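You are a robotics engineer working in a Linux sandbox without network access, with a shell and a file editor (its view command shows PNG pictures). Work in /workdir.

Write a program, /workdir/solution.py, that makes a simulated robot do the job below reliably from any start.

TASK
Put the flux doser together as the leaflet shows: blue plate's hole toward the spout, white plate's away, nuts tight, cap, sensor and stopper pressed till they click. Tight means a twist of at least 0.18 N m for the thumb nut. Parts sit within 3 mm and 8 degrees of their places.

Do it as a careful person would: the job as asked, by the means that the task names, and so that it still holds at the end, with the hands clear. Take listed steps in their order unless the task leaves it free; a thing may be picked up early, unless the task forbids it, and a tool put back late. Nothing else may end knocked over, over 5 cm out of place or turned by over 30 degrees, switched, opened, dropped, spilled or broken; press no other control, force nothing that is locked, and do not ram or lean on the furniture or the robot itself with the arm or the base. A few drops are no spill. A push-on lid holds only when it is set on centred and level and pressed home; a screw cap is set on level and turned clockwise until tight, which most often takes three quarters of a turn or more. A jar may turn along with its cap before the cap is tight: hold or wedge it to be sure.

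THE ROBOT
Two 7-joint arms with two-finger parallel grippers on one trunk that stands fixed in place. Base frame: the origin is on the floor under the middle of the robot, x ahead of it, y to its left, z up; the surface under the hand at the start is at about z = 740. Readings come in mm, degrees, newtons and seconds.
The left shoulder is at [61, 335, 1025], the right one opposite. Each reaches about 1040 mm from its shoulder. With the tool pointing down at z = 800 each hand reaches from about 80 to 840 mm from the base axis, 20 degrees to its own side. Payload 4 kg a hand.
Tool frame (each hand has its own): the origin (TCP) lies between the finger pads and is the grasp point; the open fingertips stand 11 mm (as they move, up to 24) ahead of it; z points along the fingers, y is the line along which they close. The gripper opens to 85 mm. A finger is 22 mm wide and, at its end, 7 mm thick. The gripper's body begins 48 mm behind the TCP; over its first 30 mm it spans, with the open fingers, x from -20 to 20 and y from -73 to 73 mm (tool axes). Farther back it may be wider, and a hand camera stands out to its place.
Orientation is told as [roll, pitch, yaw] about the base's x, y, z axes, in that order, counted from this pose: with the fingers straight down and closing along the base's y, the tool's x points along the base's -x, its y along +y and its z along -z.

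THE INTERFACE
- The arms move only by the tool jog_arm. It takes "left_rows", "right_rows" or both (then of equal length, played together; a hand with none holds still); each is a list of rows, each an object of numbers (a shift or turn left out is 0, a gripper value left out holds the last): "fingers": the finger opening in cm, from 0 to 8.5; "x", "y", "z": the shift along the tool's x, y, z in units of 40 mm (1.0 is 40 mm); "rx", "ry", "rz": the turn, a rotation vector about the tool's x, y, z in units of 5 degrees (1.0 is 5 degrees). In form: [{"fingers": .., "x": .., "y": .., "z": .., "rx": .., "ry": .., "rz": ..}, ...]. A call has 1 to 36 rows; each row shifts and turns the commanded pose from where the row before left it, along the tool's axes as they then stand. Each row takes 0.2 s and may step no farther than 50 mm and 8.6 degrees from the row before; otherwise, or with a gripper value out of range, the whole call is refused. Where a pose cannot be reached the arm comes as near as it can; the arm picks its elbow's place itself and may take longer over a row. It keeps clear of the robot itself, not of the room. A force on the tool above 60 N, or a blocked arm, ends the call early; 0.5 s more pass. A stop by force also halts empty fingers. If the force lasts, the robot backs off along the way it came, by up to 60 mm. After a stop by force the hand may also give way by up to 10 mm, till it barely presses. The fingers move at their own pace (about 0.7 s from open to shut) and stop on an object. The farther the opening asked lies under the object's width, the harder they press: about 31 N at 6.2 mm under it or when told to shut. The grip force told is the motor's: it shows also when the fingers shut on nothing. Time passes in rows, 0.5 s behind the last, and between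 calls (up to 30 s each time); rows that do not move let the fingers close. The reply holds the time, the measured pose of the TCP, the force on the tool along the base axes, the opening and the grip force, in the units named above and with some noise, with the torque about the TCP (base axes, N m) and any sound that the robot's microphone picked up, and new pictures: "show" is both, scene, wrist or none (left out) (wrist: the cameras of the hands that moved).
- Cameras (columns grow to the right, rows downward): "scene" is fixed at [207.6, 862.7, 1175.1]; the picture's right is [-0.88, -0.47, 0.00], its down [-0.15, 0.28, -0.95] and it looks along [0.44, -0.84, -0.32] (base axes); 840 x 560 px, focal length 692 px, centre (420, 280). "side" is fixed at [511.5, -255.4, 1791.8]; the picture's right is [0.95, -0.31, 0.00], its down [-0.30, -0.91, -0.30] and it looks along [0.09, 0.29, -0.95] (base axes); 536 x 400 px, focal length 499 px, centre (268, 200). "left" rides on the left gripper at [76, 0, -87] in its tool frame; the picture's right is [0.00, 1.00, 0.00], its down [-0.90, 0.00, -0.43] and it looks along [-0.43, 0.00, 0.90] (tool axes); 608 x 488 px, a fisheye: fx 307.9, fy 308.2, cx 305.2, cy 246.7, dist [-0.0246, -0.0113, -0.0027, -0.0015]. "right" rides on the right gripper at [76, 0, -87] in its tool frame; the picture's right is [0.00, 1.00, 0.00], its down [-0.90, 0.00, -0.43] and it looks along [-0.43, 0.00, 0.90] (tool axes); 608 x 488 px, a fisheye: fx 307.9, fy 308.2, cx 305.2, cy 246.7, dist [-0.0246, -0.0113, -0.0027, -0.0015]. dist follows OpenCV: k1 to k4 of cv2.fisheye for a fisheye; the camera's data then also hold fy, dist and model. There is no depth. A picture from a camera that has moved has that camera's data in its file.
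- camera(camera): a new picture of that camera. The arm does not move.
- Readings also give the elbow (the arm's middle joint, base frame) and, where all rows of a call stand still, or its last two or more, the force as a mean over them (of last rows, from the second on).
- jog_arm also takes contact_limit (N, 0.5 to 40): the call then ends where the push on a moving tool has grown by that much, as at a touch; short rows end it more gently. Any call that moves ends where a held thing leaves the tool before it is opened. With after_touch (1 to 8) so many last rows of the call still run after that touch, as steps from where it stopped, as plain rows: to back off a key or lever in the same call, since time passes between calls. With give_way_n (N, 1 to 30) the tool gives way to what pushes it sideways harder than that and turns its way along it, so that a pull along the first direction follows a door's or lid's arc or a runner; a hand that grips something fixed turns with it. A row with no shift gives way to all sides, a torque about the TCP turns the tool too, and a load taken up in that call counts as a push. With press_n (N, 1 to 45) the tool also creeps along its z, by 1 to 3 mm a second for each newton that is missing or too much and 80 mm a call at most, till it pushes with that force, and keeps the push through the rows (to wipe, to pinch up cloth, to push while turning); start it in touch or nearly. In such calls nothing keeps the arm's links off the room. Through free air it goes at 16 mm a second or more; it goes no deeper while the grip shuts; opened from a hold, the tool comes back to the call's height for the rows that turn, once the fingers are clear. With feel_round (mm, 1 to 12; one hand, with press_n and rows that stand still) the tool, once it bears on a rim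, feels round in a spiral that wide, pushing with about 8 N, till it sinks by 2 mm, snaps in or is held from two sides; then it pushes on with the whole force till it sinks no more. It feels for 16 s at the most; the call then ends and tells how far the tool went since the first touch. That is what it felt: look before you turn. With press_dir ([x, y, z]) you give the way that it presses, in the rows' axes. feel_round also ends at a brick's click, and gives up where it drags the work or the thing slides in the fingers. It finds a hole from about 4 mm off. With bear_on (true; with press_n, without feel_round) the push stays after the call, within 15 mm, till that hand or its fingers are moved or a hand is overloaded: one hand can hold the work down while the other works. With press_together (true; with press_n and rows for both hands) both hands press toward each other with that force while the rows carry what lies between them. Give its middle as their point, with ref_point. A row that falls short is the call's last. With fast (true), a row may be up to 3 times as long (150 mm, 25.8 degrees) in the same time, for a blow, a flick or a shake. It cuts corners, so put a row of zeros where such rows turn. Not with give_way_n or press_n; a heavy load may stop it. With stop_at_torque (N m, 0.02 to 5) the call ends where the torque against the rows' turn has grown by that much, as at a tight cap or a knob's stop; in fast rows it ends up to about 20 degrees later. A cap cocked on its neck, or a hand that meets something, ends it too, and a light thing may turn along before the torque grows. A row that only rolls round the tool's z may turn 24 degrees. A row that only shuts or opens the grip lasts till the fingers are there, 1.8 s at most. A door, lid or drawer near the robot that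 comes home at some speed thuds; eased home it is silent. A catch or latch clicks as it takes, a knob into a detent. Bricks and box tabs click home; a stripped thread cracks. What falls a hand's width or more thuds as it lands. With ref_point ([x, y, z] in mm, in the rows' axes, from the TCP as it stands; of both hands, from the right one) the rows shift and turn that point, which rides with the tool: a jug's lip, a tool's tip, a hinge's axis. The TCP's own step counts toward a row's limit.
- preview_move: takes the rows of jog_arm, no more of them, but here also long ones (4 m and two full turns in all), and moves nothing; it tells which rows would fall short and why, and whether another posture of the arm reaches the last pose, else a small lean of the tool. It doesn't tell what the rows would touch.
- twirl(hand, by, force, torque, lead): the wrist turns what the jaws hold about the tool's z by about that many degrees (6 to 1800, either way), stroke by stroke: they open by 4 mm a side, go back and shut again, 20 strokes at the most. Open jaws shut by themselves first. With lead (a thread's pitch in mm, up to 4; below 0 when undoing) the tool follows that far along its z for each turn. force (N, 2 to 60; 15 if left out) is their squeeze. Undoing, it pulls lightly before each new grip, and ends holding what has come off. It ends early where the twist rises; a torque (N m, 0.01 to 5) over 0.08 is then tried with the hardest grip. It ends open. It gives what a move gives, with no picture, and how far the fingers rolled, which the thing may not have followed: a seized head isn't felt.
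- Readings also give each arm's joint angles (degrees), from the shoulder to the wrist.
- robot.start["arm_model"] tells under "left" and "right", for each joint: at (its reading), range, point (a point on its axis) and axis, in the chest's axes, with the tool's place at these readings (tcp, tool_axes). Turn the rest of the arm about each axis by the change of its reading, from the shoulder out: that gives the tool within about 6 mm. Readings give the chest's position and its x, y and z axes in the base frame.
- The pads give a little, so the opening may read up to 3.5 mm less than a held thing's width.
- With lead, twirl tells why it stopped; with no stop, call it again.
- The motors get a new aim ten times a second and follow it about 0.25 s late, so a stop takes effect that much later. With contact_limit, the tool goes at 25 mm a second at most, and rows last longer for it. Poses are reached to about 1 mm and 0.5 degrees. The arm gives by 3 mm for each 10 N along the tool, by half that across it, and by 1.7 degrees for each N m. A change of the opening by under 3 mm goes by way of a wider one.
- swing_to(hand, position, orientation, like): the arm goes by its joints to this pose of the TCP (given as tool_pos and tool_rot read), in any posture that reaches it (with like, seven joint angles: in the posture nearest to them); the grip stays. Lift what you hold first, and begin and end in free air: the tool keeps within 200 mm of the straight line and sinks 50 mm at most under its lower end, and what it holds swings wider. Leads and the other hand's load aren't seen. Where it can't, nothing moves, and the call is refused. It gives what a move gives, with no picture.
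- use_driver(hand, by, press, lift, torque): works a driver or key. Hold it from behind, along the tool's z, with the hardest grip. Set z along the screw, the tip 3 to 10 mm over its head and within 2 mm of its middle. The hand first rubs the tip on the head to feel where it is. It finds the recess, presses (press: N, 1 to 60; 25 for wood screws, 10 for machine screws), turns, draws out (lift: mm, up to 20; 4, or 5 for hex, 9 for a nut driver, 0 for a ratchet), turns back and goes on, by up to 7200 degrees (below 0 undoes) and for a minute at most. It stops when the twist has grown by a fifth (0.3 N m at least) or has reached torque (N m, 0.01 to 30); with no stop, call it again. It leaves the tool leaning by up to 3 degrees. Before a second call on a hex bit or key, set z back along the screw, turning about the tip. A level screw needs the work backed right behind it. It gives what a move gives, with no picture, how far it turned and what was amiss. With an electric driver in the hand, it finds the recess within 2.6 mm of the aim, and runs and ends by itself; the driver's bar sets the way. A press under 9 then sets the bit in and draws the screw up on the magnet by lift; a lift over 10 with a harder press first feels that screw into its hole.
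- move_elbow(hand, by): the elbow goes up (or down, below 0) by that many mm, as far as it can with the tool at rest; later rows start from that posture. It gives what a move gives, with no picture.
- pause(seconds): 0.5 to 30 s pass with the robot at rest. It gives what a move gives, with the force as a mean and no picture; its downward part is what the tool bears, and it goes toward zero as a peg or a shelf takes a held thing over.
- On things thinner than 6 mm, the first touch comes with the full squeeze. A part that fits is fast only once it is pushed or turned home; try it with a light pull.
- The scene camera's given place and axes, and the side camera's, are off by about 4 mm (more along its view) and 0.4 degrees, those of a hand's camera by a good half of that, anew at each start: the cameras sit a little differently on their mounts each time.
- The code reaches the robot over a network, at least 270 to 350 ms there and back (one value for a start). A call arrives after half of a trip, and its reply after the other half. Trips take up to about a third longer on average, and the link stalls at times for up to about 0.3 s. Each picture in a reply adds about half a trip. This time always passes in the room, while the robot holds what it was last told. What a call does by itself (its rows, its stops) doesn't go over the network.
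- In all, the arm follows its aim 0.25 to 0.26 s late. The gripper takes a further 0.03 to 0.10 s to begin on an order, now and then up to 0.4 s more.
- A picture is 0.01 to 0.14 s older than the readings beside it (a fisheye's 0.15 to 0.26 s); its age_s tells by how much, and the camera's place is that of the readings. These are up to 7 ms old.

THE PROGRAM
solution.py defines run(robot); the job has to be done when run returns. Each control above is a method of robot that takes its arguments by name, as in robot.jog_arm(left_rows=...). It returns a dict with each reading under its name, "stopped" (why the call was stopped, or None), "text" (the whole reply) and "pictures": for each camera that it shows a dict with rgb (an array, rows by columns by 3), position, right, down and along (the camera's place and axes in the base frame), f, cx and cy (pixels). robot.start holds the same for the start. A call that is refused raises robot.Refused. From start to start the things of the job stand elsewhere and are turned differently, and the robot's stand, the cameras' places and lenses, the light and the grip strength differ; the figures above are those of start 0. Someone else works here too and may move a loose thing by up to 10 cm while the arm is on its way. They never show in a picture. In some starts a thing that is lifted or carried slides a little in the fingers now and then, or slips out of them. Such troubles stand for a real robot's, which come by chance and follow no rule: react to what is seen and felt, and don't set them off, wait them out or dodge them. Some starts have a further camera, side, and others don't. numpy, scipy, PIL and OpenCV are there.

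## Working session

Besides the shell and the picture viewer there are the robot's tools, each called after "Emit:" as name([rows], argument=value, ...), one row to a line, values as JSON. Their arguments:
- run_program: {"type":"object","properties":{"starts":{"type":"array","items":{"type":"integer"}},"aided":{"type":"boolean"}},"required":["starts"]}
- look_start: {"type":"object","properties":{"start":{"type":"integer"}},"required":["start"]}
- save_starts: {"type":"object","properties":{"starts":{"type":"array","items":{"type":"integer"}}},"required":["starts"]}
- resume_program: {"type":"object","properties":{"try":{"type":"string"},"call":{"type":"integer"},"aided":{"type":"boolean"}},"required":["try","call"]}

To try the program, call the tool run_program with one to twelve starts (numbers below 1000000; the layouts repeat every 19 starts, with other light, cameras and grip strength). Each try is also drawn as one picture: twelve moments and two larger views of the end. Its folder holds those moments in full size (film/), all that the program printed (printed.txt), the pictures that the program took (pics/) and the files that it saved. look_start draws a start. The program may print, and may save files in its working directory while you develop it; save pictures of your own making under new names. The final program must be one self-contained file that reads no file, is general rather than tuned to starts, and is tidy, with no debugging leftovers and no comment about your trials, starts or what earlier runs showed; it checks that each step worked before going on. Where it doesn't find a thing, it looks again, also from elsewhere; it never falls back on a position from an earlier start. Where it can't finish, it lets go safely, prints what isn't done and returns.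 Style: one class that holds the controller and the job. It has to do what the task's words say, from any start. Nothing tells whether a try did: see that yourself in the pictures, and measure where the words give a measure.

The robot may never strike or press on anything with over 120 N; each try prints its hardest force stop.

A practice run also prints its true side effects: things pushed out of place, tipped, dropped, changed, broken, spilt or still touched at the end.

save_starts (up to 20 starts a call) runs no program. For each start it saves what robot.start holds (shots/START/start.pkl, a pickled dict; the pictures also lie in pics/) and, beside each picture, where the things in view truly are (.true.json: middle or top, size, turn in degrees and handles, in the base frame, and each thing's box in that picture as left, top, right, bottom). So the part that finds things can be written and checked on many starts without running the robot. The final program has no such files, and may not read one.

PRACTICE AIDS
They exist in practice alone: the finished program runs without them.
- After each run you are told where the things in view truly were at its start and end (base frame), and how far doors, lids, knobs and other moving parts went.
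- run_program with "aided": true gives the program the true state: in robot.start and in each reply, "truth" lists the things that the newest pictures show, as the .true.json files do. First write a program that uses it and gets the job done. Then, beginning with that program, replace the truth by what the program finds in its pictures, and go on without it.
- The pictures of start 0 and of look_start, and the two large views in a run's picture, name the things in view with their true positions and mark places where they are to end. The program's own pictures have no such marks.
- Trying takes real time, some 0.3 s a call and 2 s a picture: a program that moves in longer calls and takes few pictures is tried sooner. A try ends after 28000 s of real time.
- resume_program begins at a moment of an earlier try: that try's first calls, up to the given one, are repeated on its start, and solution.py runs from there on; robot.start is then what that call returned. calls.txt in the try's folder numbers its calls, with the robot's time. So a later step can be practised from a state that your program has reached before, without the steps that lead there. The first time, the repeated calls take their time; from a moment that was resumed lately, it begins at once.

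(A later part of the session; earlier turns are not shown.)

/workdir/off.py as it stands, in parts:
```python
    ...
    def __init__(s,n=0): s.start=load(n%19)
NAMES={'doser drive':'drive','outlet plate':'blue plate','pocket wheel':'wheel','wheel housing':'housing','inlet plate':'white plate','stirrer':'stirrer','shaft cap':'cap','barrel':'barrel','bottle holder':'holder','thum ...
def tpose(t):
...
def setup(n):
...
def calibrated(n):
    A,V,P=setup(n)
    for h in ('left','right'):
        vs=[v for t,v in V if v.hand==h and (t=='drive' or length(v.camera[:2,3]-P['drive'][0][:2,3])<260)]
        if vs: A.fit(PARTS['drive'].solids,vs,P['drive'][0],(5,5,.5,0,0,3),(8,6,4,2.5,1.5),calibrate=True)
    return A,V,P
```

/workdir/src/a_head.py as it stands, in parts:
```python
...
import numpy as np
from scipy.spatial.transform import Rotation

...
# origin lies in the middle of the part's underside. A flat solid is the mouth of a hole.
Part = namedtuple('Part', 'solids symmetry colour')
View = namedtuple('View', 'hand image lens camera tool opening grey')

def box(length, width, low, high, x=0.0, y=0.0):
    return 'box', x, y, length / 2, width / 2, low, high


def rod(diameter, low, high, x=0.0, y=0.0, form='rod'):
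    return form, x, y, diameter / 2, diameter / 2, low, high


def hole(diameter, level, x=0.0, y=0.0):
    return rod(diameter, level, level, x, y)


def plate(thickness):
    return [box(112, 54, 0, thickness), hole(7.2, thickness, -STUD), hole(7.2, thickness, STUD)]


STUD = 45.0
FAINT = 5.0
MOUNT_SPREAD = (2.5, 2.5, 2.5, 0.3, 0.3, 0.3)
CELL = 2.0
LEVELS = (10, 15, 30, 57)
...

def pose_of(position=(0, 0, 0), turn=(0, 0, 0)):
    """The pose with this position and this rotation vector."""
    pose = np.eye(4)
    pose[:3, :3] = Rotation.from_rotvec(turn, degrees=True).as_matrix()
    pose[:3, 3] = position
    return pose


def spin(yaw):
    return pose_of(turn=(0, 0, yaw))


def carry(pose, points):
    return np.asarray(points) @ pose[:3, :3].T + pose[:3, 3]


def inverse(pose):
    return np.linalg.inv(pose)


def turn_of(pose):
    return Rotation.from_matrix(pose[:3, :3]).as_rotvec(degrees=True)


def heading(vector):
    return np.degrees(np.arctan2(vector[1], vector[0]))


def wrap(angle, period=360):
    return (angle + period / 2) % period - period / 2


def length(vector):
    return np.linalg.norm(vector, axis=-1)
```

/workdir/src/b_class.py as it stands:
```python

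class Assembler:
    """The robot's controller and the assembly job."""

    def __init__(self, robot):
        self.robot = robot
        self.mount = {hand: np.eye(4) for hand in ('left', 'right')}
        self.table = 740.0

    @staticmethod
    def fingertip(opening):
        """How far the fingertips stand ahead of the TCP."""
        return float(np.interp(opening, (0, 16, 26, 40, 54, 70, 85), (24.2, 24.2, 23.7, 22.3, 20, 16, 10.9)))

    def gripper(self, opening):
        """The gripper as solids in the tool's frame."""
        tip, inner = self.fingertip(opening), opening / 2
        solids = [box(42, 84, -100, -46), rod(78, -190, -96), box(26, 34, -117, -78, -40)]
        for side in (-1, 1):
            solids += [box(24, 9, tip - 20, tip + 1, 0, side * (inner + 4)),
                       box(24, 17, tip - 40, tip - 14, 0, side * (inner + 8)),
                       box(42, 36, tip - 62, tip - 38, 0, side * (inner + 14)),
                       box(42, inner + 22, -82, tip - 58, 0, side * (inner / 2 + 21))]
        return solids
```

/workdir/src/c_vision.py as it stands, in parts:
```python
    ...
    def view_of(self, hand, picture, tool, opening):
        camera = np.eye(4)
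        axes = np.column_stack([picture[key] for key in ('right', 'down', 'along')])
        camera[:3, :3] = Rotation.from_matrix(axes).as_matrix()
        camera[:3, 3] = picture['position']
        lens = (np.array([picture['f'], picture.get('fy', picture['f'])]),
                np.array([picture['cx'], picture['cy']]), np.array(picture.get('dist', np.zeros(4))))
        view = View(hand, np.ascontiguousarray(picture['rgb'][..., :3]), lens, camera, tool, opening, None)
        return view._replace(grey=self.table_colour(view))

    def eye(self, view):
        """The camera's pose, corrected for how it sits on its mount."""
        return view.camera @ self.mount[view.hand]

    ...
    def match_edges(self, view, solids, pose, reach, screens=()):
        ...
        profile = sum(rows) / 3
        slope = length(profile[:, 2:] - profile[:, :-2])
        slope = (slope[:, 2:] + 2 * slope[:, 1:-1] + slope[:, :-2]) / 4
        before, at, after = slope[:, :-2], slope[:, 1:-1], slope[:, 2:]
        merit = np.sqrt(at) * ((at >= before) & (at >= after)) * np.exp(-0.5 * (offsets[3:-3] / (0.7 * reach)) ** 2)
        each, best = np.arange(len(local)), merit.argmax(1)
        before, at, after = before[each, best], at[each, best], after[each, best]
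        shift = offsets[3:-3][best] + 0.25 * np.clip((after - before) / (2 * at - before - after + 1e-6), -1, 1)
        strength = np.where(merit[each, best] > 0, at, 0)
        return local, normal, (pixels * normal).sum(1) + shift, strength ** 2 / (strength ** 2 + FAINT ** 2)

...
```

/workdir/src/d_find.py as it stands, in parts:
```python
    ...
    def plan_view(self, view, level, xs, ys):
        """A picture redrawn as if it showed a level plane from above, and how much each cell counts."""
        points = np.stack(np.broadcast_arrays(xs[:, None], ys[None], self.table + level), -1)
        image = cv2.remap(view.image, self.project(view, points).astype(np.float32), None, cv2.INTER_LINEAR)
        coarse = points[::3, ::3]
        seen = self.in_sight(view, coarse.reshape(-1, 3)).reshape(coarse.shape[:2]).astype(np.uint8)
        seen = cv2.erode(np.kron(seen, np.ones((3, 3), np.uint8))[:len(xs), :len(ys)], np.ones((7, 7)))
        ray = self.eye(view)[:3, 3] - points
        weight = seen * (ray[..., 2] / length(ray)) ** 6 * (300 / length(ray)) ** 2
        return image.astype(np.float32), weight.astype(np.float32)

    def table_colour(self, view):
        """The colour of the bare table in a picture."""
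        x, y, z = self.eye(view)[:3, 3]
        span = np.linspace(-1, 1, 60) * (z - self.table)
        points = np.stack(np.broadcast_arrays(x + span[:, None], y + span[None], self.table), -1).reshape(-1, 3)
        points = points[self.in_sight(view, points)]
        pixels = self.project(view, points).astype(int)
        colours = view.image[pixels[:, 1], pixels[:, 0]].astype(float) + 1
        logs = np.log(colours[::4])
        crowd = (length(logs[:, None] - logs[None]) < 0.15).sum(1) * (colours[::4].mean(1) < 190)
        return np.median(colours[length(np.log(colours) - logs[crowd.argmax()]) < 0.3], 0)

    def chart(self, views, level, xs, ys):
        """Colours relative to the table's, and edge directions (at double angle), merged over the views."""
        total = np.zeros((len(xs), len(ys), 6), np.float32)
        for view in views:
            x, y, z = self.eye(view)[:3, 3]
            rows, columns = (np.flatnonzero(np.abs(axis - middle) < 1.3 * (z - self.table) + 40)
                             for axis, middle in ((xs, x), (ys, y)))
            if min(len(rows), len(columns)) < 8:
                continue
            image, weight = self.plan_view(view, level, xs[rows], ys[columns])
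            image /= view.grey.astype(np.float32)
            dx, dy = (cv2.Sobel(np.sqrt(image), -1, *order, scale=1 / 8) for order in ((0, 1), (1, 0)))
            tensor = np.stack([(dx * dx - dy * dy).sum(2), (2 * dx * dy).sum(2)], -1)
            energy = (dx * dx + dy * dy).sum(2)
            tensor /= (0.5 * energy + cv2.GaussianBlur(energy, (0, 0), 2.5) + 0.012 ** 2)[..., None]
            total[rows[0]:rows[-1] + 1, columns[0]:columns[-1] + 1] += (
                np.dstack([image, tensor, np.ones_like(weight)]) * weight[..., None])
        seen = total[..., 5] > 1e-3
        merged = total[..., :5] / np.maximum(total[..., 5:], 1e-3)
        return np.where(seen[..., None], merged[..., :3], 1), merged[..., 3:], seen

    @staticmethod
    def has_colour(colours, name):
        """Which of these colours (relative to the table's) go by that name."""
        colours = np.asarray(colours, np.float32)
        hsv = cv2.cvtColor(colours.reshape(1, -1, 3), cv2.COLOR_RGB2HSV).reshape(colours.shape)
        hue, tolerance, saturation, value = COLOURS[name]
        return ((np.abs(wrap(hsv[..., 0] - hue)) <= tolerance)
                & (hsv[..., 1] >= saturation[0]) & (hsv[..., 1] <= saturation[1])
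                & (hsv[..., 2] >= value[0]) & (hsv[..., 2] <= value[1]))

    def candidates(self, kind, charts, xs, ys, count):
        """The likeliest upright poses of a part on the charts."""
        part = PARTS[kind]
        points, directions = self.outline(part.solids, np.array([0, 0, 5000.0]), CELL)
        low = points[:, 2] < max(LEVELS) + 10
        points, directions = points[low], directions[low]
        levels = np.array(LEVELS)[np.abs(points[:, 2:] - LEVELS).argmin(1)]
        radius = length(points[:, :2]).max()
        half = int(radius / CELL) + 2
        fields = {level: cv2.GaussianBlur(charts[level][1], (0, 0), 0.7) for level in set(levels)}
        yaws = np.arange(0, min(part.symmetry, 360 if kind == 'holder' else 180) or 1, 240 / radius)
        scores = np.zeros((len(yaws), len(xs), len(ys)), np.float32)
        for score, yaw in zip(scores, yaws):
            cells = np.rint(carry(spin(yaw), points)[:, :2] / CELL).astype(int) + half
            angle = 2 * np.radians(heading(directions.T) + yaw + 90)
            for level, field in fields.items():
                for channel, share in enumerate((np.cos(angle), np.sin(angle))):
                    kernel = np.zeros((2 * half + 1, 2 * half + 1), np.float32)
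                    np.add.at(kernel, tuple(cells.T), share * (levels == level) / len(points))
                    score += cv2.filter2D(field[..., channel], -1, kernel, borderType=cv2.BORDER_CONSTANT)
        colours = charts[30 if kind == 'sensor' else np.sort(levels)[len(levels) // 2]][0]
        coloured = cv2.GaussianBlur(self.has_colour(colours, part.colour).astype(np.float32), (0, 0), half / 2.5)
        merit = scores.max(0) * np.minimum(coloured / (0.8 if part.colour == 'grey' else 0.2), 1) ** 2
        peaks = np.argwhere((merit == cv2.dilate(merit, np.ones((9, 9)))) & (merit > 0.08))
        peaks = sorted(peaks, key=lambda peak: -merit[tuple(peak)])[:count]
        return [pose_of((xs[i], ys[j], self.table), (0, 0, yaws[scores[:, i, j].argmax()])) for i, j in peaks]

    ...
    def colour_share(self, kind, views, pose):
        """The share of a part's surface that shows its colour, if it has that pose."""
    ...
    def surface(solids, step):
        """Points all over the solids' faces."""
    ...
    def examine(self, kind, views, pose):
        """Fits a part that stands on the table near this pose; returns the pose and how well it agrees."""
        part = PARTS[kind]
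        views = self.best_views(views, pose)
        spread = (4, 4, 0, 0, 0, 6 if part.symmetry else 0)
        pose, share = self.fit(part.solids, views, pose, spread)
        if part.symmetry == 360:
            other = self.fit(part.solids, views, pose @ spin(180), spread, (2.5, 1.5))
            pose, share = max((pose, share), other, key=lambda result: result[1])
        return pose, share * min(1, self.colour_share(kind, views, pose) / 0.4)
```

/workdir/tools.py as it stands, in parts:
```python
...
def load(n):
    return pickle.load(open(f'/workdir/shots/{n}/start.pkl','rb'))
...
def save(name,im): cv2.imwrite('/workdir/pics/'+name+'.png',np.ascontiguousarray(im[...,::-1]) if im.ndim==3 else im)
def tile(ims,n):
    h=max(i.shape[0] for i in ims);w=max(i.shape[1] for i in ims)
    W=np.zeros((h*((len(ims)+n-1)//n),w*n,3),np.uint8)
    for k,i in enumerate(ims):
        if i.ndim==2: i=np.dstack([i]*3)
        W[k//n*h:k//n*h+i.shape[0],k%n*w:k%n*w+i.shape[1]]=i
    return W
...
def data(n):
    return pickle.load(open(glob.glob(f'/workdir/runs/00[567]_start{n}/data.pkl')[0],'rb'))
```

View /workdir/pics/barrel.png

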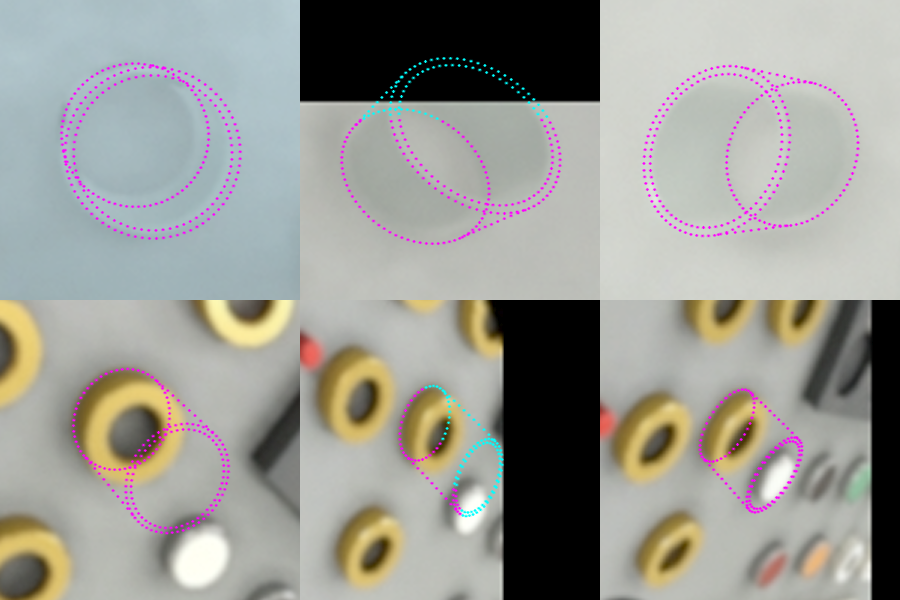

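View /workdir/pics/chart.png

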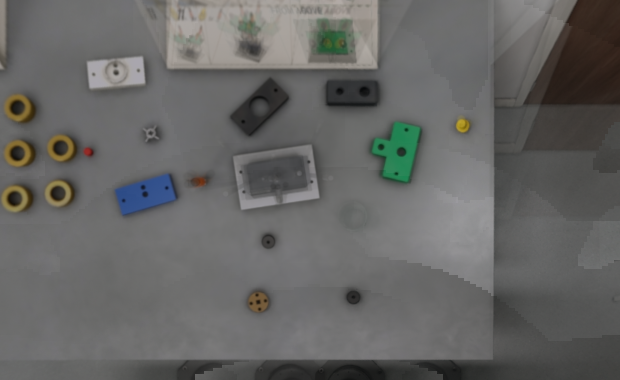

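```bash
cd /workdir && python3 - <<'E'
import re
s=open('src/a_head.py').read()
s=s.replace("from scipy.spatial.transform import Rotation","from scipy import fft\nfrom scipy.spatial import cKDTree\nfrom scipy.spatial.transform import Rotation")
s=s.replace("""Part = namedtuple('Part', 'solids symmetry colour')
""","""# A hold is (x, y, yaw, width, height of the fingertips) in the same frame.
Part = namedtuple('Part', 'solids symmetry colour holds seat')
Grasp = namedtuple('Grasp', 'cost hand grip width pose target')
""")
a=s.index("STUD = 45.0"); b=s.index("def pose_of")
s=s[:a]+'''def across(*offsets):
    return [(x, 0, yaw, 54, 2) for x in offsets for yaw in (0, 180)]


TABLE = 740.0
STUD = 45.0
SIDES = {'left': 1, 'right': -1}
SHOULDER = (61, 335, 1025)
WRIST = 309.5
REACH = 728
HOME = (380, 400, 1080)
HOME_JOINTS = [-25, 12, -15, 95, 5, 72, 145]
SURVEY = ((430, 340, 985, 0), (620, 370, 985, 0), (770, 380, 1030, 20),
          (770, 130, 1030, 20), (620, 110, 985, 0), (430, 100, 985, 0))
LEANS = (0, 8, 16, 24, 32)
DOWN = np.diag([-1.0, 1, -1, 1])
MOUNT_SPREAD = (2.5, 2.5, 2.5, 0.3, 0.3, 0.3)
CELL = 2.0
LEVELS = (10, 15, 30, 57)
# Hue and its tolerance, the ranges of saturation and of brightness relative to the table's, and the
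# share of a part's surface that has to show the colour.
COLOURS = {
    'grey': (0, 180, (0, 0.16), (0.5, 9), 0.4),
    'clear': (0, 180, (0, 0.16), (0.65, 1.3), 0.95),
    'black': (0, 180, (0, 0.3), (0, 0.7), 0.4),
    'white': (0, 180, (0, 0.2), (1.2, 9), 0.4),
    'blue': (221, 20, (0.3, 1), (0.4, 9), 0.4),
    'green': (148, 20, (0.3, 1), (0.4, 9), 0.4),
    'brown': (32, 8, (0.25, 0.75), (0.45, 1.7), 0.4),
    'red': (2, 9, (0.45, 1), (0.5, 9), 0.4),
    'orange': (20, 9, (0.55, 1), (0.5, 9), 0.4),
    'yellow': (50, 10, (0.55, 1), (0.8, 9), 0.4),
}
NUT = Part([rod(16, 0, 6), rod(26, 6, 16), hole(6, 16)], 0, 'black', [(0, 0, 0, 26, 6)], (STUD, 0, 161))
# The drive, then its parts in the leaflet's order. Seats are in the drive's frame; its spout is at -y.
PARTS = {
    'drive': Part([box(160, 110, 0, 8), box(111.7, 59.6, 8, 60), hole(9.6, 60, 0, -14.5),
                   rod(5.9, 60, 174, -STUD), rod(5.9, 60, 174, STUD), box(8, 8, 60, 103), rod(5, 103, 119)]
                  + [hole(5.5, 8, x, y) for x in (-69.6, 69.6) for y in (-20, 20)], 360, 'grey', [], (0, 0, 0)),
    'blue plate': Part(plate(10) + [hole(12, 10), hole(9.6, 10, 0, -14.5)], 360, 'blue',
                       across(-15, 15), (0, 0, 60)),
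    'wheel': Part([rod(40, 0, 12), box(8.6, 8.6, 12, 12)]
                  + [hole(6.6, 12, x, y) for x, y in ((14.5, 0), (0, 14.5), (-14.5, 0), (0, -14.5))],
                  90, 'brown', [(0, 0, yaw, 40, 2) for yaw in range(0, 90, 15)], (0, 0, 70)),
    'housing': Part(plate(12) + [hole(42, 12)], 180, 'black', across(-15, 15), (0, 0, 70)),
    'white plate': Part(plate(10) + [hole(12, 10), hole(9.6, 10, 0, 14.5), hole(42, 16), hole(46, 16)],
                        360, 'white', across(0, -15, 15), (0, 0, 82)),
    'stirrer': Part([rod(19, 0, 16), box(8.6, 8.6, 16, 16), box(38, 2.6, 0, 12), box(2.6, 38, 0, 12)],
                    90, 'grey', [(0, 0, 45, 26, 7.5)], (0, 0, 92)),
    'cap': Part([rod(16, 0, 14)], 0, 'red', [(0, 0, 0, 16, 4)], (0, 0, 108)),
    'barrel': Part([rod(52, 0, 55, form='glass'), hole(47, 55)], 0, 'clear', [(0, 0, 0, 52, 28)], (0, 0, 92)),
    'holder': Part(plate(14) + [box(32, 40, 0, 14, 0, 38), hole(18.6, 14), hole(12.4, 14, 0, 42)], 360, 'green',
                   across(-31, 31) + [(0, 44, yaw, 32, 2) for yaw in (90, 270)], (0, 0, 147)),
    'first nut': NUT,
    'second nut': NUT._replace(seat=(-STUD, 0, 161)),
    'stopper': Part([rod(18, 0, 10), rod(26, 10, 14), rod(16, 14, 30)], 0, 'yellow',
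                    [(0, 0, 0, 16, 16)], (0, 0, 151)),
    'sensor': Part([rod(12, 0, 12), rod(19, 12, 16), rod(16, 16, 48), rod(13, 48, 58)], 0, 'orange',
                   [(0, 0, 0, 16, 24)], (0, 42, 149)),
}


'''+s[b:]
s+='''

def raised(pose, height):
    return pose_of((0, 0, height)) @ pose


def height_of(name):
    return max(solid[6] for solid in PARTS[name].solids)
'''
open('src/a_head.py','w').write(s)

s=open('src/b_class.py').read()
a=s.index("        self.mount"); b=s.index("    @staticmethod")
s=s[:a]+'''        self.tool, self.opening, self.joints, self.force = {}, {}, {}, {}
        self.mount = {hand: np.eye(4) for hand in SIDES}
        self.grey = {}
        self.drive = None
        self.loose = {}
        self.built = []
        self.clutter = np.zeros((0, 3))
        self.leaflet = np.zeros((0, 3))
        self.held = None
        self.read(robot.start)

'''+s[b:]
open('src/b_class.py','w').write(s)

s=open('src/c_vision.py').read()
s=s.replace("""        view = View(hand, np.ascontiguousarray(picture['rgb'][..., :3]), lens, camera, tool, opening, None)
        return view._replace(grey=self.table_colour(view))""","""        return View(hand, np.ascontiguousarray(picture['rgb'][..., :3]), lens, camera, tool, opening)""")
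s=s.replace("strength ** 2 / (strength ** 2 + FAINT ** 2)","strength ** 2 / (strength ** 2 + faint ** 2)")
s=s.replace("        strength = np.where(","        faint = 2 if solids[0][0] == 'glass' else 5\n        strength = np.where(")
open('src/c_vision.py','w').write(s)
s=open('src/a_head.py').read().replace("tool opening grey'","tool opening'"); open('src/a_head.py','w').write(s)

s=open('src/d_find.py').read()
s=s.replace('self.table +','TABLE +').replace('self.table)','TABLE)').replace('view.grey.astype(np.float32)','self.grey[view.hand].astype(np.float32)').replace('view.grey','self.grey[view.hand]')
s=s.replace("hue, tolerance, saturation, value = COLOURS[name]","hue, tolerance, saturation, value, _ = COLOURS[name]")
a=s.index("        half = int(radius"); b=s.index("        colours = charts[30")
s=s[:a]+'''        size = [fft.next_fast_len(len(axis) + int(radius / CELL) + 2) for axis in (xs, ys)]
        fields = {level: fft.fft2(cv2.GaussianBlur(charts[level][1], (0, 0), 0.7) @ np.complex64([1, 1j]), size)
                  for level in set(levels)}
        yaws = np.arange(0, min(part.symmetry, 360 if kind == 'holder' else 180) or 1, 240 / radius)
        scores = np.zeros((len(yaws), len(xs), len(ys)), np.float32)
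        for score, yaw in zip(scores, yaws):
            cells = np.rint(carry(spin(yaw), points)[:, :2] / CELL).astype(int)
            phase = np.exp(2j * np.radians(heading(directions.T) + yaw + 90)) / len(points)
            product = 0
            for level, field in fields.items():
                kernel = np.zeros(size, np.complex64)
                np.add.at(kernel, tuple(cells.T), phase * (levels == level))
                product = product + field * fft.fft2(kernel).conj()
            score[:] = fft.ifft2(product).real[:len(xs), :len(ys)]
'''+s[b:]
s=s.replace("(0, 0), half / 2.5)","(0, 0),\n                                    radius / CELL / 2.5 + 0.8)")
s=s.replace("(0.8 if part.colour == 'grey' else 0.2)","{'grey': 0.8, 'clear': 1}.get(part.colour, 0.2)")
s=s.replace("(merit > 0.08)","(merit > 0.04)")
s=s.replace("self.colour_share(kind, views, pose) / 0.4)","self.colour_share(kind, views, pose) / COLOURS[part.colour][4]) ** 2")
s+='''
    def locate(self, names, views, xs, ys):
        """Looks for these parts within a region of the table and notes where they stand."""
        charts = {level: self.chart(views, level, xs, ys) for level in LEVELS}
        for name in names:
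            self.loose.pop(name, None)
        for name in sorted(names, key=lambda name: name == 'barrel'):
            found = []
            for pose in self.candidates(name, charts, xs, ys, 12):
                if len(found) < 6 and not self.taken(pose):
                    found.append(self.examine(name, views, pose))
                    if found[-1][1] > SURE:
                        break
            pose, score = max(found, key=lambda result: result[1], default=(None, 0))
            if score > LIKELY:
                self.loose[name] = pose
        return charts

    def taken(self, pose):
        """Whether a known thing stands at this place."""
        return (any(length(pose[:2, 3] - other[:2, 3]) < 14 for other in self.loose.values())
                or self.drive is not None and (np.abs((inverse(self.drive) @ pose)[:2, 3]) < (80, 55)).all())

    def map_clutter(self, chart, xs, ys):
        """Notes what else is on the table: low things, and leaflets that lean back from their front edge."""
        colours, _, seen = chart
        grid = np.stack(np.broadcast_arrays(xs[:, None], ys[None], TABLE + 20), -1)
        known = cKDTree(self.known_points()[:, :2]).query(grid[..., :2], distance_upper_bound=25)[0] < 25
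        odd = ((np.abs(np.log(colours + 1e-3)).max(2) > 0.3) | ~seen) & ~known
        self.clutter = grid[::3, ::3][odd[::3, ::3]]
        paper = (self.has_colour(colours, 'white') & ~known).astype(np.uint8)
        ramps = [np.zeros((0, 3))]
        for contour in cv2.findContours(paper, cv2.RETR_EXTERNAL, cv2.CHAIN_APPROX_SIMPLE)[0]:
            cells = cv2.approxPolyDP(cv2.convexHull(contour), 4, True)[:, 0]
            corners = grid[cells[:, 1], cells[:, 0], :2]
            for start, end in zip(corners, np.roll(corners, 1, 0)):
                along = (end - start) / (length(end - start) + 1e-9)
                inward = along[::-1] * (1, -1)
                inward *= np.sign((corners.mean(0) - start) @ inward)
                if length(end - start) > 200 and inward[0] > 0.85 and start[0] > 500:
                    run, rise = (axis.reshape(-1, 1) for axis in
                                 np.meshgrid(np.arange(-10, length(end - start) + 15, 8), np.arange(0, 270, 9)))
                    ramps.append(np.hstack([start + run * along + 0.55 * rise * inward, TABLE + rise]))
        self.leaflet = np.vstack(ramps)
'''
open('src/d_find.py','w').write(s)
s=open('src/a_head.py').read().replace("CELL = 2.0","SURE, LIKELY = 0.55, 0.36\nCELL = 2.0"); open('src/a_head.py','w').write(s)
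E
cat > src/e_move.py <<'E'

    # ---- Moving ----

    def read(self, reply):
        for hand in SIDES:
            if f'{hand}_tool_pos' in reply:
                tool = pose_of(reply[f'{hand}_tool_pos'])
                tool[:3, :3] = Rotation.from_euler('xyz', reply[f'{hand}_tool_rot'], degrees=True).as_matrix()
                self.tool[hand] = tool @ DOWN
                self.opening[hand] = reply[f'{hand}_width']
                self.joints[hand] = reply[f'{hand}_joint angles']
                self.force[hand] = np.array(reply[f'{hand}_contact_force'], float)
        return reply

    def look(self, hand):
        picture = self.read(self.robot.camera(camera=hand))['pictures'][hand]
        return self.view_of(hand, picture, self.tool[hand], self.opening[hand])

    def jog(self, hand, rows, **options):
        """Plays any number of rows; returns why they were stopped, or None."""
        for first in range(0, len(rows), 36):
            reply = self.read(self.robot.jog_arm(**{f'{hand}_rows': rows[first:first + 36]}, **options))
            if reply['stopped']:
                return reply['stopped']
        return None

    def set_fingers(self, hand, opening):
        self.jog(hand, [{'fingers': float(np.clip(opening, 0, 85)) / 10}, {}])

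    def follow(self, hand, poses, step=40, opening=None, **options):
        """Leads the tool through these poses and eases it into the last one."""
        here, stations = self.tool[hand], []
        for pose in poses:
            count = int(max(length(pose[:3, 3] - here[:3, 3]) / step, length(turn_of(inverse(here) @ pose)) / 8)) + 1
            stations += [blend(here, pose, (i + 1) / count) for i in range(count)]
            here = pose
        stations.insert(0, self.tool[hand])
        if 'contact_limit' not in options:
            stations[-1:] = [blend(stations[-2], here, share) for share in (0.6, 0.9, 1)]
        changes = [inverse(before) @ after for before, after in zip(stations, stations[1:])]
        rows = [dict(zip(('x', 'y', 'z', 'rx', 'ry', 'rz'), map(float, np.r_[change[:3, 3] / 40, turn_of(change) / 5])))
                for change in changes]
        if opening is not None:
            rows[0]['fingers'] = min(opening, 85) / 10
        return self.jog(hand, rows, **options)

    def settle(self, hand, pose, tolerance=0.25, **options):
        """Takes up the arm's play until the tool is right at the pose."""
        for _ in range(5):
            miss = inverse(self.tool[hand]) @ pose
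            if length(miss[:3, 3]) < tolerance and length(turn_of(miss)) < tolerance:
                break
            stopped = self.follow(hand, [pose], **options)
            if stopped:
                return stopped
        return None

    @staticmethod
    def wrist_offset(hand, tool):
        """From the shoulder to the wrist."""
        return tool[:3, 3] - WRIST * tool[:3, 2] - np.multiply(SHOULDER, (1, SIDES[hand], 1))

    def within_reach(self, hand, tool):
        """The pose, drawn level toward the shoulder as far as it is out of reach."""
        offset = self.wrist_offset(hand, tool)
        spare = np.sqrt(max(REACH ** 2 - offset[2] ** 2, 0)) / length(offset[:2]) - 1
        return pose_of((*(offset[:2] * min(spare, 0)), 0)) @ tool

    def attitude(self, hand, tool):
        """The tool's lean (a rotation vector), its yaw, and the wrist's twist from one end of its range."""
        axis = np.cross((0, 0, -1), tool[:3, 2])
        lean = axis / (length(axis) + 1e-12) * np.degrees(np.arctan2(length(axis), -tool[2, 2]))
        yaw = heading((pose_of(turn=-lean) @ tool)[:3, 1]) - 90
        return lean, yaw, SIDES[hand] * (yaw - heading(self.wrist_offset(hand, tool))) % 360

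    def travel(self, hand, target, opening=None):
        """Goes to a pose over the top of everything in the way, turning the way that the wrist allows."""
        start, target = self.tool[hand], self.within_reach(hand, target)
        (lean, yaw, twist), (new_lean, _, new_twist) = self.attitude(hand, start), self.attitude(hand, target)
        twist += 360 * round((180 - self.joints[hand][6] - twist) / 360)
        if abs(wrap(new_twist - twist)) < 25 and -15 < twist + wrap(new_twist - twist) < 375:
            new_twist = twist + wrap(new_twist - twist)
        turn = (SIDES[hand] * (new_twist - twist)
                + wrap(heading(self.wrist_offset(hand, target)) - heading(self.wrist_offset(hand, start))))
        distance = length(target[:2, 3] - start[:2, 3])
        if distance < 12 and abs(turn) < 12:
            return self.follow(hand, [target], opening=opening)
        shares = np.linspace(0, 1, int(max(distance / 35, np.hypot(turn, length(new_lean - lean)) / 7.5)) + 2)
        path = [pose_of(start[:3, 3] + share * (target[:3, 3] - start[:3, 3]), lean + share * (new_lean - lean))
                @ spin(yaw + share * turn) @ DOWN for share in shares]
        points = np.vstack([self.known_points(), self.leaflet])
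        hang = 25 if self.held is None else 8 + max(17, self.held[1][2, 3])
        needed = np.array([points[length(points[:, :2] - pose[:2, 3]) < 125, 2].max(initial=TABLE + 60) + hang + 8
                           for pose in path])
        needed = np.maximum(needed, [pose[2, 3] for pose in path])
        rising, falling = np.maximum.accumulate(needed), np.maximum.accumulate(needed[::-1])[::-1]
        needed = np.minimum(rising, falling)
        needed = (needed[None] - 25 * np.abs(np.arange(len(path))[:, None] - np.arange(len(path)))).max(1)
        path = [self.within_reach(hand, raised(pose, z - pose[2, 3])) for pose, z in zip(path, needed)]
        return self.follow(hand, path + [target], 45, opening)

    def swing_home(self, hand):
        side = SIDES[hand]
        self.read(self.robot.swing_to(hand=hand, position=[HOME[0], side * HOME[1], HOME[2]],
                                      orientation=[0, 0, side * 45], like=HOME_JOINTS))

    def park(self, hand):
        """Takes a hand out of the other's way and gives its arm the usual posture."""
        home = pose_of(np.multiply(HOME, (1, SIDES[hand], 1)), (0, 0, SIDES[hand] * 45)) @ DOWN
        if length(self.tool[hand][:3, 3] - home[:3, 3]) > 20:
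            self.travel(hand, home)
        if np.abs(np.subtract(self.joints[hand], HOME_JOINTS)).max() > 30:
            self.swing_home(hand)

    def use(self, hand):
        """Makes room for this hand."""
        for other in SIDES:
            if other != hand or abs(self.joints[hand][2]) > 65:
                self.park(other)
E
cat >> src/a_head.py <<'E'


def blend(start, end, share):
    """The pose that lies this share of the way from one pose to another."""
    change = inverse(start) @ end
    return start @ pose_of(share * change[:3, 3], share * turn_of(change))
E
cat > src/f_plan.py <<'E'

    # ---- Planning grasps ----

    def assembly(self):
        """The drive with all that sits on it, as solids in the drive's frame."""
        return [(form, x + seat[0], y + seat[1], half_x, half_y, low + seat[2], high + seat[2])
                for name in ['drive'] + self.built for seat in [PARTS[name].seat]
                for form, x, y, half_x, half_y, low, high in PARTS[name].solids]

    def known_points(self, but=None):
        """Points all over the drive and the loose parts."""
        things = [(PARTS[name].solids, pose) for name, pose in self.loose.items() if name != but]
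        things += [] if self.drive is None else [(self.assembly(), self.drive)]
        return np.vstack([np.zeros((0, 3))] + [carry(pose, self.surface(solids, 6)) for solids, pose in things])

    def clearance(self, tool, opening, points):
        """How near the gripper comes to those of the points that stand above its fingertips."""
        floor = (tool @ pose_of((0, 0, self.fingertip(opening))))[2, 3] - 11 * abs(tool[2, 0])
        local = carry(inverse(tool), points[(points[:, 2] > floor) & (length(points[:, :2] - tool[:2, 3]) < 190)])
        nearest = 30.0
        for form, x, y, half_x, half_y, low, high in self.gripper(opening) + CAMERA:
            outside = np.abs(local - (x, y, (low + high) / 2))
            if form == 'rod':
                outside[:, 0], outside[:, 1] = length(outside[:, :2]), 0
            outside -= (half_x, half_y, (high - low) / 2)
            nearest = (length(np.maximum(outside, 0)) + np.minimum(outside.max(1), 0)).min(initial=nearest)
        return nearest

    def stance_cost(self, hand, tool, opening, points, headroom):
        """How awkward a tool pose is; infinite if it is out of reach or the gripper doesn't fit there."""
        stretch = length(self.wrist_offset(hand, raised(tool, headroom)))
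        if stretch > REACH or length(self.wrist_offset(hand, tool)[:2]) < 230:
            return np.inf
        room = self.clearance(tool, opening, points)
        if room < 1:
            return np.inf
        twist = abs(self.attitude(hand, tool)[2] - 180)
        return (max(0, stretch - 690) / 6 + twist / 100 + max(0, twist - 150) / 3 + 2 * max(0, 10 - room)
                + max(0, 10 - self.clearance(tool, opening, self.clutter)))

    def grips(self, name):
        """The ways to hold a part: the tool's pose in the part's frame, the width there, and a cost."""
        return [(pose_of((x, y, tips + 11 * np.sin(np.radians(lean))), (0, 0, yaw)) @ DOWN
                 @ pose_of(turn=(0, lean, 0)) @ pose_of((0, 0, -self.fingertip(width))), width, lean + np.hypot(x, y) / 10)
                for x, y, yaw, width, tips in PARTS[name].holds for lean in LEANS]

    @staticmethod
    def variants(name, pose):
        """All poses in which a part looks as it does in this one."""
        return [pose @ spin(yaw) for yaw in range(0, 360, PARTS[name].symmetry or 15)]

    def best_stance(self, hand, grip, opening, poses, points, headroom):
        return min(((self.stance_cost(hand, pose @ grip, opening, points, headroom), pose) for pose in poses),
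                   key=lambda option: option[0])

    def seat_of(self, name):
        return self.drive @ pose_of(PARTS[name].seat)

    def plan(self, name):
        """The best grasp with which one hand can take a part from where it lies to its seat, or None."""
        points = np.vstack([self.known_points(name), self.leaflet])
        headroom = ENTRY.get(name, 20) + 10
        best = Grasp(np.inf, *[None] * 5)
        for grip, width, cost in sorted(self.grips(name), key=lambda option: option[2]):
            if cost > best.cost or grip[2, 2] > -np.cos(np.radians(1 if PARTS[name].solids is NUT.solids else 10)):
                continue
            for hand in SIDES:
                picking, pose = self.best_stance(hand, grip, width + 18, self.variants(name, self.loose[name]), points, 15)
                if cost + picking < best.cost:
                    placing, seat = self.best_stance(hand, grip, width + 10, self.variants(name, self.seat_of(name)),
                                                     points, headroom)
                    if cost + picking + placing < best.cost:
                        best = Grasp(cost + picking + placing, hand, grip, width, pose, seat)
        return best if best.hand else None
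E
python3 - <<'E'
s=open('/workdir/src/a_head.py').read()
s=s.replace("DOWN = np.diag","CAMERA = [box(34, 34, -114, -76, 86), box(70, 16, -126, -100, 55), box(90, 50, -170, -126, 45)]\nENTRY = {'blue plate': 117, 'wheel': 50, 'housing': 107, 'white plate': 95, 'stirrer': 28, 'cap': 12, 'barrel': 32,\n         'holder': 30, 'first nut': 16, 'second nut': 16, 'stopper': 10, 'sensor': 12}\nDOWN = np.diag")
open('/workdir/src/a_head.py','w').write(s)
s=open('/workdir/off.py').read()
s=s.replace("'thumb nut':'nut'","'thumb nut':'first nut'").replace("    P={}\n","    for h in SIDES: A.grey[h]=np.median([A.table_colour(v) for t,v in V if v.hand==h],0)\n    P={}\n")
open('/workdir/off.py','w').write(s)
E
cat > t2.py <<'E'
from off import *
import sys
xs=np.arange(260,1020,2.);ys=np.arange(-600,640,2.)
for n in map(int,sys.argv[1:]):
    A,V,P=calibrated(n); t0=time.time()
    vs=[v for t,v in V]
    ex=A.examine; log={}
    def examine(k,v,p):
        r=ex(k,v,p); log.setdefault(k,[]).append(r[1]); return r
    A.examine=examine
    charts=A.locate(list(PARTS),vs,xs,ys)
    P['second nut']=P['first nut']
    out=[]
    for k in PARTS:
        ok=k in A.loose and any(length(A.loose[k][:2,3]-t[:2,3])<3 and (not PARTS[k].symmetry or abs(wrap(turn_of(inverse(t)@A.loose[k])[2],PARTS[k].symmetry))<3) for t in P[k])
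        l=sorted(log[k])[::-1]
        if not ok or l[0]<.55: out.append('%s %s%s'%(k[:4],'' if ok else 'MISS ',[int(x*100) for x in l[:2]]))
    A.drive=A.loose.pop('drive'); A.map_clutter(charts[10],xs,ys); t1=time.time()
    pl=[]
    for k in A.loose:
        g=A.plan(k); pl.append('%s:%s'%(k[:3],'%s%d'%(g.hand[0],g.cost) if g else '--')); A.built.append(k)
    lf=[t for t in data(n)[1] if t['name']=='flux doser leaflet'][0]
    L=A.leaflet[A.leaflet[:,2]<741]
    print(n,' '.join(out),'|',' '.join(pl),'| leaf',lf['centre'][0]-96,lf['centre'][1],(L.mean(0)[:2].round(),np.ptp(L[:,1]).round()) if len(L) else None,int(t1-t0),int(time.time()-t1),flush=True)
    pickle.dump({k:v for k,v in A.__dict__.items() if k not in('robot','examine')},open(f'/tmp/state{n}.pkl','wb'))
E
export OMP_NUM_THREADS=1 OPENBLAS_NUM_THREADS=1; (python3 t2.py 19 20 21 22 23 24 25 26 27 28 > o1.txt 2>&1 & python3 t2.py 29 30 31 32 33 34 35 36 37 > o2.txt 2>&1; wait); cat o1.txt o2.txt
```

```text
19 whee [54, 10] whit [52, 28] stir [54, 31] cap [48] hold [53, 21] seco [52, 32] | blu:-- whe:l4 hou:l14 whi:l8 sti:l5 cap:l0 hol:l4 fir:l0 sec:r0 sto:r0 sen:l0 bar:-- | leaf 776.0 103.0 (array([861., -82.]), np.float64(799.0)) 32 2
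20 whit [52, 28] sens [54, 22] | blu:r14 whe:l4 hou:-- whi:l5 sti:r4 cap:l0 hol:r4 fir:r0 sec:r0 sto:r0 sen:r0 bar:-- | leaf 786.0 -105.0 (array([827., -44.]), np.float64(1255.0)) 23 3
21  | blu:l14 whe:l4 hou:l13 whi:l5 sti:l4 cap:l0 hol:r4 fir:l0 sec:l0 sto:l0 sen:l0 bar:-- | leaf 786.0 95.0 (array([892.,  61.]), np.float64(1004.0)) 21 4
22 cap [54] barr [44, 19] sens [50] | blu:r15 whe:l4 hou:l13 whi:-- sti:l4 cap:r12 hol:r4 fir:l5 sec:r0 sto:l0 sen:r8 bar:-- | leaf 790.0 -44.0 (array([788., -42.]), np.float64(432.0)) 20 4
23 blue [51, 23] whit [54, 27] barr [45, 18] sens [42, 20] | blu:l14 whe:r7 hou:l12 whi:l5 sti:r4 cap:l0 hol:r4 fir:r0 sec:r0 sto:r0 sen:r4 bar:-- | leaf 786.0 -105.0 (array([785., 117.]), np.float64(968.0)) 22 3
24 sens [50] | blu:r14 whe:l4 hou:l12 whi:l23 sti:l4 cap:l1 hol:r4 fir:r0 sec:l0 sto:r13 sen:r5 bar:-- | leaf 836.0 45.0 (array([834.,  44.]), np.float64(440.0)) 19 2
25 whit [54, 26] sens [49, 0] | blu:l35 whe:r4 hou:l16 whi:l9 sti:l7 cap:-- hol:r6 fir:-- sec:r0 sto:r0 sen:r0 bar:-- | leaf 824.0 -30.0 (array([824.,  14.]), np.float64(344.0)) 21 3
26 whit [54, 29] sens [54] | blu:l14 whe:l4 hou:l13 whi:l12 sti:l10 cap:l0 hol:r3 fir:r1 sec:r0 sto:r0 sen:r5 bar:-- | leaf 830.0 -1.0 (array([830.,  -2.]), np.float64(440.0)) 21 2
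27 sens [54, 6] | blu:l16 whe:l4 hou:l16 whi:l41 sti:l4 cap:-- hol:r4 fir:r0 sec:-- sto:r2 sen:l0 bar:-- | leaf 836.0 45.0 (array([835.,  44.]), np.float64(440.0)) 15 2
28 barr [45, 19] sens [53, 2] | blu:r13 whe:-- hou:r18 whi:-- sti:-- cap:l13 hol:r3 fir:-- sec:r4 sto:r0 sen:r0 bar:-- | leaf 785.0 -70.0 (array([842., -54.]), np.float64(1243.0)) 14 1
29 whit [54, 32] hold [51, 17] | blu:r14 whe:r4 hou:l24 whi:l9 sti:-- cap:r0 hol:r4 fir:r4 sec:r0 sto:r0 sen:r0 bar:-- | leaf 779.0 -71.0 (array([828.,   5.]), np.float64(1258.0)) 30 3
30 barr [52, 20] sens [52] | blu:r14 whe:r4 hou:l16 whi:r5 sti:l6 cap:l6 hol:r3 fir:r0 sec:r0 sto:-- sen:r0 bar:-- | leaf 781.0 -50.0 (array([ 843., -205.]), np.float64(747.0)) 21 3
31  | blu:l14 whe:-- hou:l12 whi:-- sti:r4 cap:l0 hol:r4 fir:-- sec:r2 sto:r0 sen:r21 bar:-- | leaf 832.0 -93.0 (array([832., -50.]), np.float64(352.0)) 22 3
32 whit [50, 24] stir [50, 23] cap MISS [45, 25] stop MISS [57] sens [51, 0] | blu:r14 whe:r4 hou:l17 whi:l19 sti:l7 cap:-- hol:r4 fir:r0 sec:r2 sto:r0 sen:-- bar:-- | leaf 830.0 -112.0 (array([ 828., -112.]), np.float64(440.0)) 22 2
33 barr [43, 36] sens [48] | blu:l15 whe:l4 hou:-- whi:-- sti:l5 cap:l0 hol:-- fir:l4 sec:l0 sto:-- sen:l8 bar:-- | leaf 886.0 95.0 (array([885.,  94.]), np.float64(440.0)) 18 3
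34 blue [53, 38] barr [51, 22] sens [47] | blu:l15 whe:l4 hou:l12 whi:l5 sti:l4 cap:l2 hol:r4 fir:l0 sec:r0 sto:l0 sen:l0 bar:-- | leaf 778.0 72.0 (array([846., -78.]), np.float64(748.0)) 22 4
35 sens [46] | blu:l14 whe:l4 hou:l13 whi:l14 sti:-- cap:l9 hol:l5 fir:-- sec:r0 sto:l0 sen:r0 bar:-- | leaf 836.0 45.0 (array([834.,  44.]), np.float64(440.0)) 21 2
36  | blu:l14 whe:r4 hou:r12 whi:l8 sti:r8 cap:l0 hol:r3 fir:l0 sec:l0 sto:r0 sen:r0 bar:-- | leaf 787.0 -24.0 (array([787., -26.]), np.float64(440.0)) 21 4
37 sens [52, 2] | blu:l14 whe:l4 hou:l12 whi:l5 sti:l4 cap:-- hol:l4 fir:l0 sec:l0 sto:l8 sen:l0 bar:-- | leaf 786.0 95.0 (array([856., -66.]), np.float64(745.0)) 17 2
```

```bash
cd /workdir && python3 - <<'E'
s=open('src/d_find.py').read()
a=s.index("        paper = (self.has_colour")
s=s[:a]+'''        paper = self.has_colour(colours, 'white') & (distance > 10)
        bare = self.has_colour(colours, 'clear') | (distance < 25)
        front = (np.roll(paper, -3, 0) & np.roll(bare, 4, 0)).astype(np.uint8)
        front[:8] = front[-8:] = 0
        front = cv2.morphologyEx(front, cv2.MORPH_OPEN, np.ones((1, 41), np.uint8)) > 0
        feet = grid[:, ::4][(front & ~np.roll(front, 1, 0))[:, ::4]] - (-4, 0, 20)
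        self.leaflet = (feet[:, None] + np.outer(np.arange(0, 270, 9), (0.55, 0, 1))).reshape(-1, 3)
'''
s=s.replace("""        known = cKDTree(self.known_points()[:, :2]).query(grid[..., :2], distance_upper_bound=25)[0] < 25
        odd = ((np.abs(np.log(colours + 1e-3)).max(2) > 0.3) | ~seen) & ~known
""","""        distance = cKDTree(self.known_points()[:, :2]).query(grid[..., :2], distance_upper_bound=30)[0]
        odd = ((np.abs(np.log(colours + 1e-3)).max(2) > 0.3) | ~seen) & (distance > 25)
""")
open('src/d_find.py','w').write(s)
E
cat > t4.py <<'E'
from off import *
import sys
xs=np.arange(260,1020,2.);ys=np.arange(-600,640,2.)
ims=[]
for n in map(int,sys.argv[1:]):
    A,V,P=setup(n); A.__dict__.update(pickle.load(open(f'/tmp/state{n}.pkl','rb'))); A.built=[]
    vs=[v for t,v in V]
    if n==32: print([(k,A.loose[k][:2,3],P[k][0][:2,3]) for k in ('cap','stopper')])
    c=A.chart(vs,10,xs,ys); A.map_clutter(c,xs,ys)
    im=np.clip(c[0]*110,0,255).astype(np.uint8)
    for p in A.clutter: im[int((p[0]-260)/2),int((p[1]+600)/2)]=(255,0,0)
    for p in A.leaflet[A.leaflet[:,2]<741]: cv2.circle(im,(int((p[1]+600)/2),int((p[0]-260)/2)),2,(0,0,255),-1)
    ims.append(cv2.resize(im[::-1,::-1],None,fx=.62,fy=.62,interpolation=cv2.INTER_AREA))
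save('chart',tile(ims,3))
E
python3 t4.py 19 20 21 23 25 28 29 30 31 32 34 37
```

```text
[('cap', array([887.35, 295.74]), array([890., 294.])), ('stopper', array([ 710.33, -253.4 ]), array([ 713., -255.]))]
```

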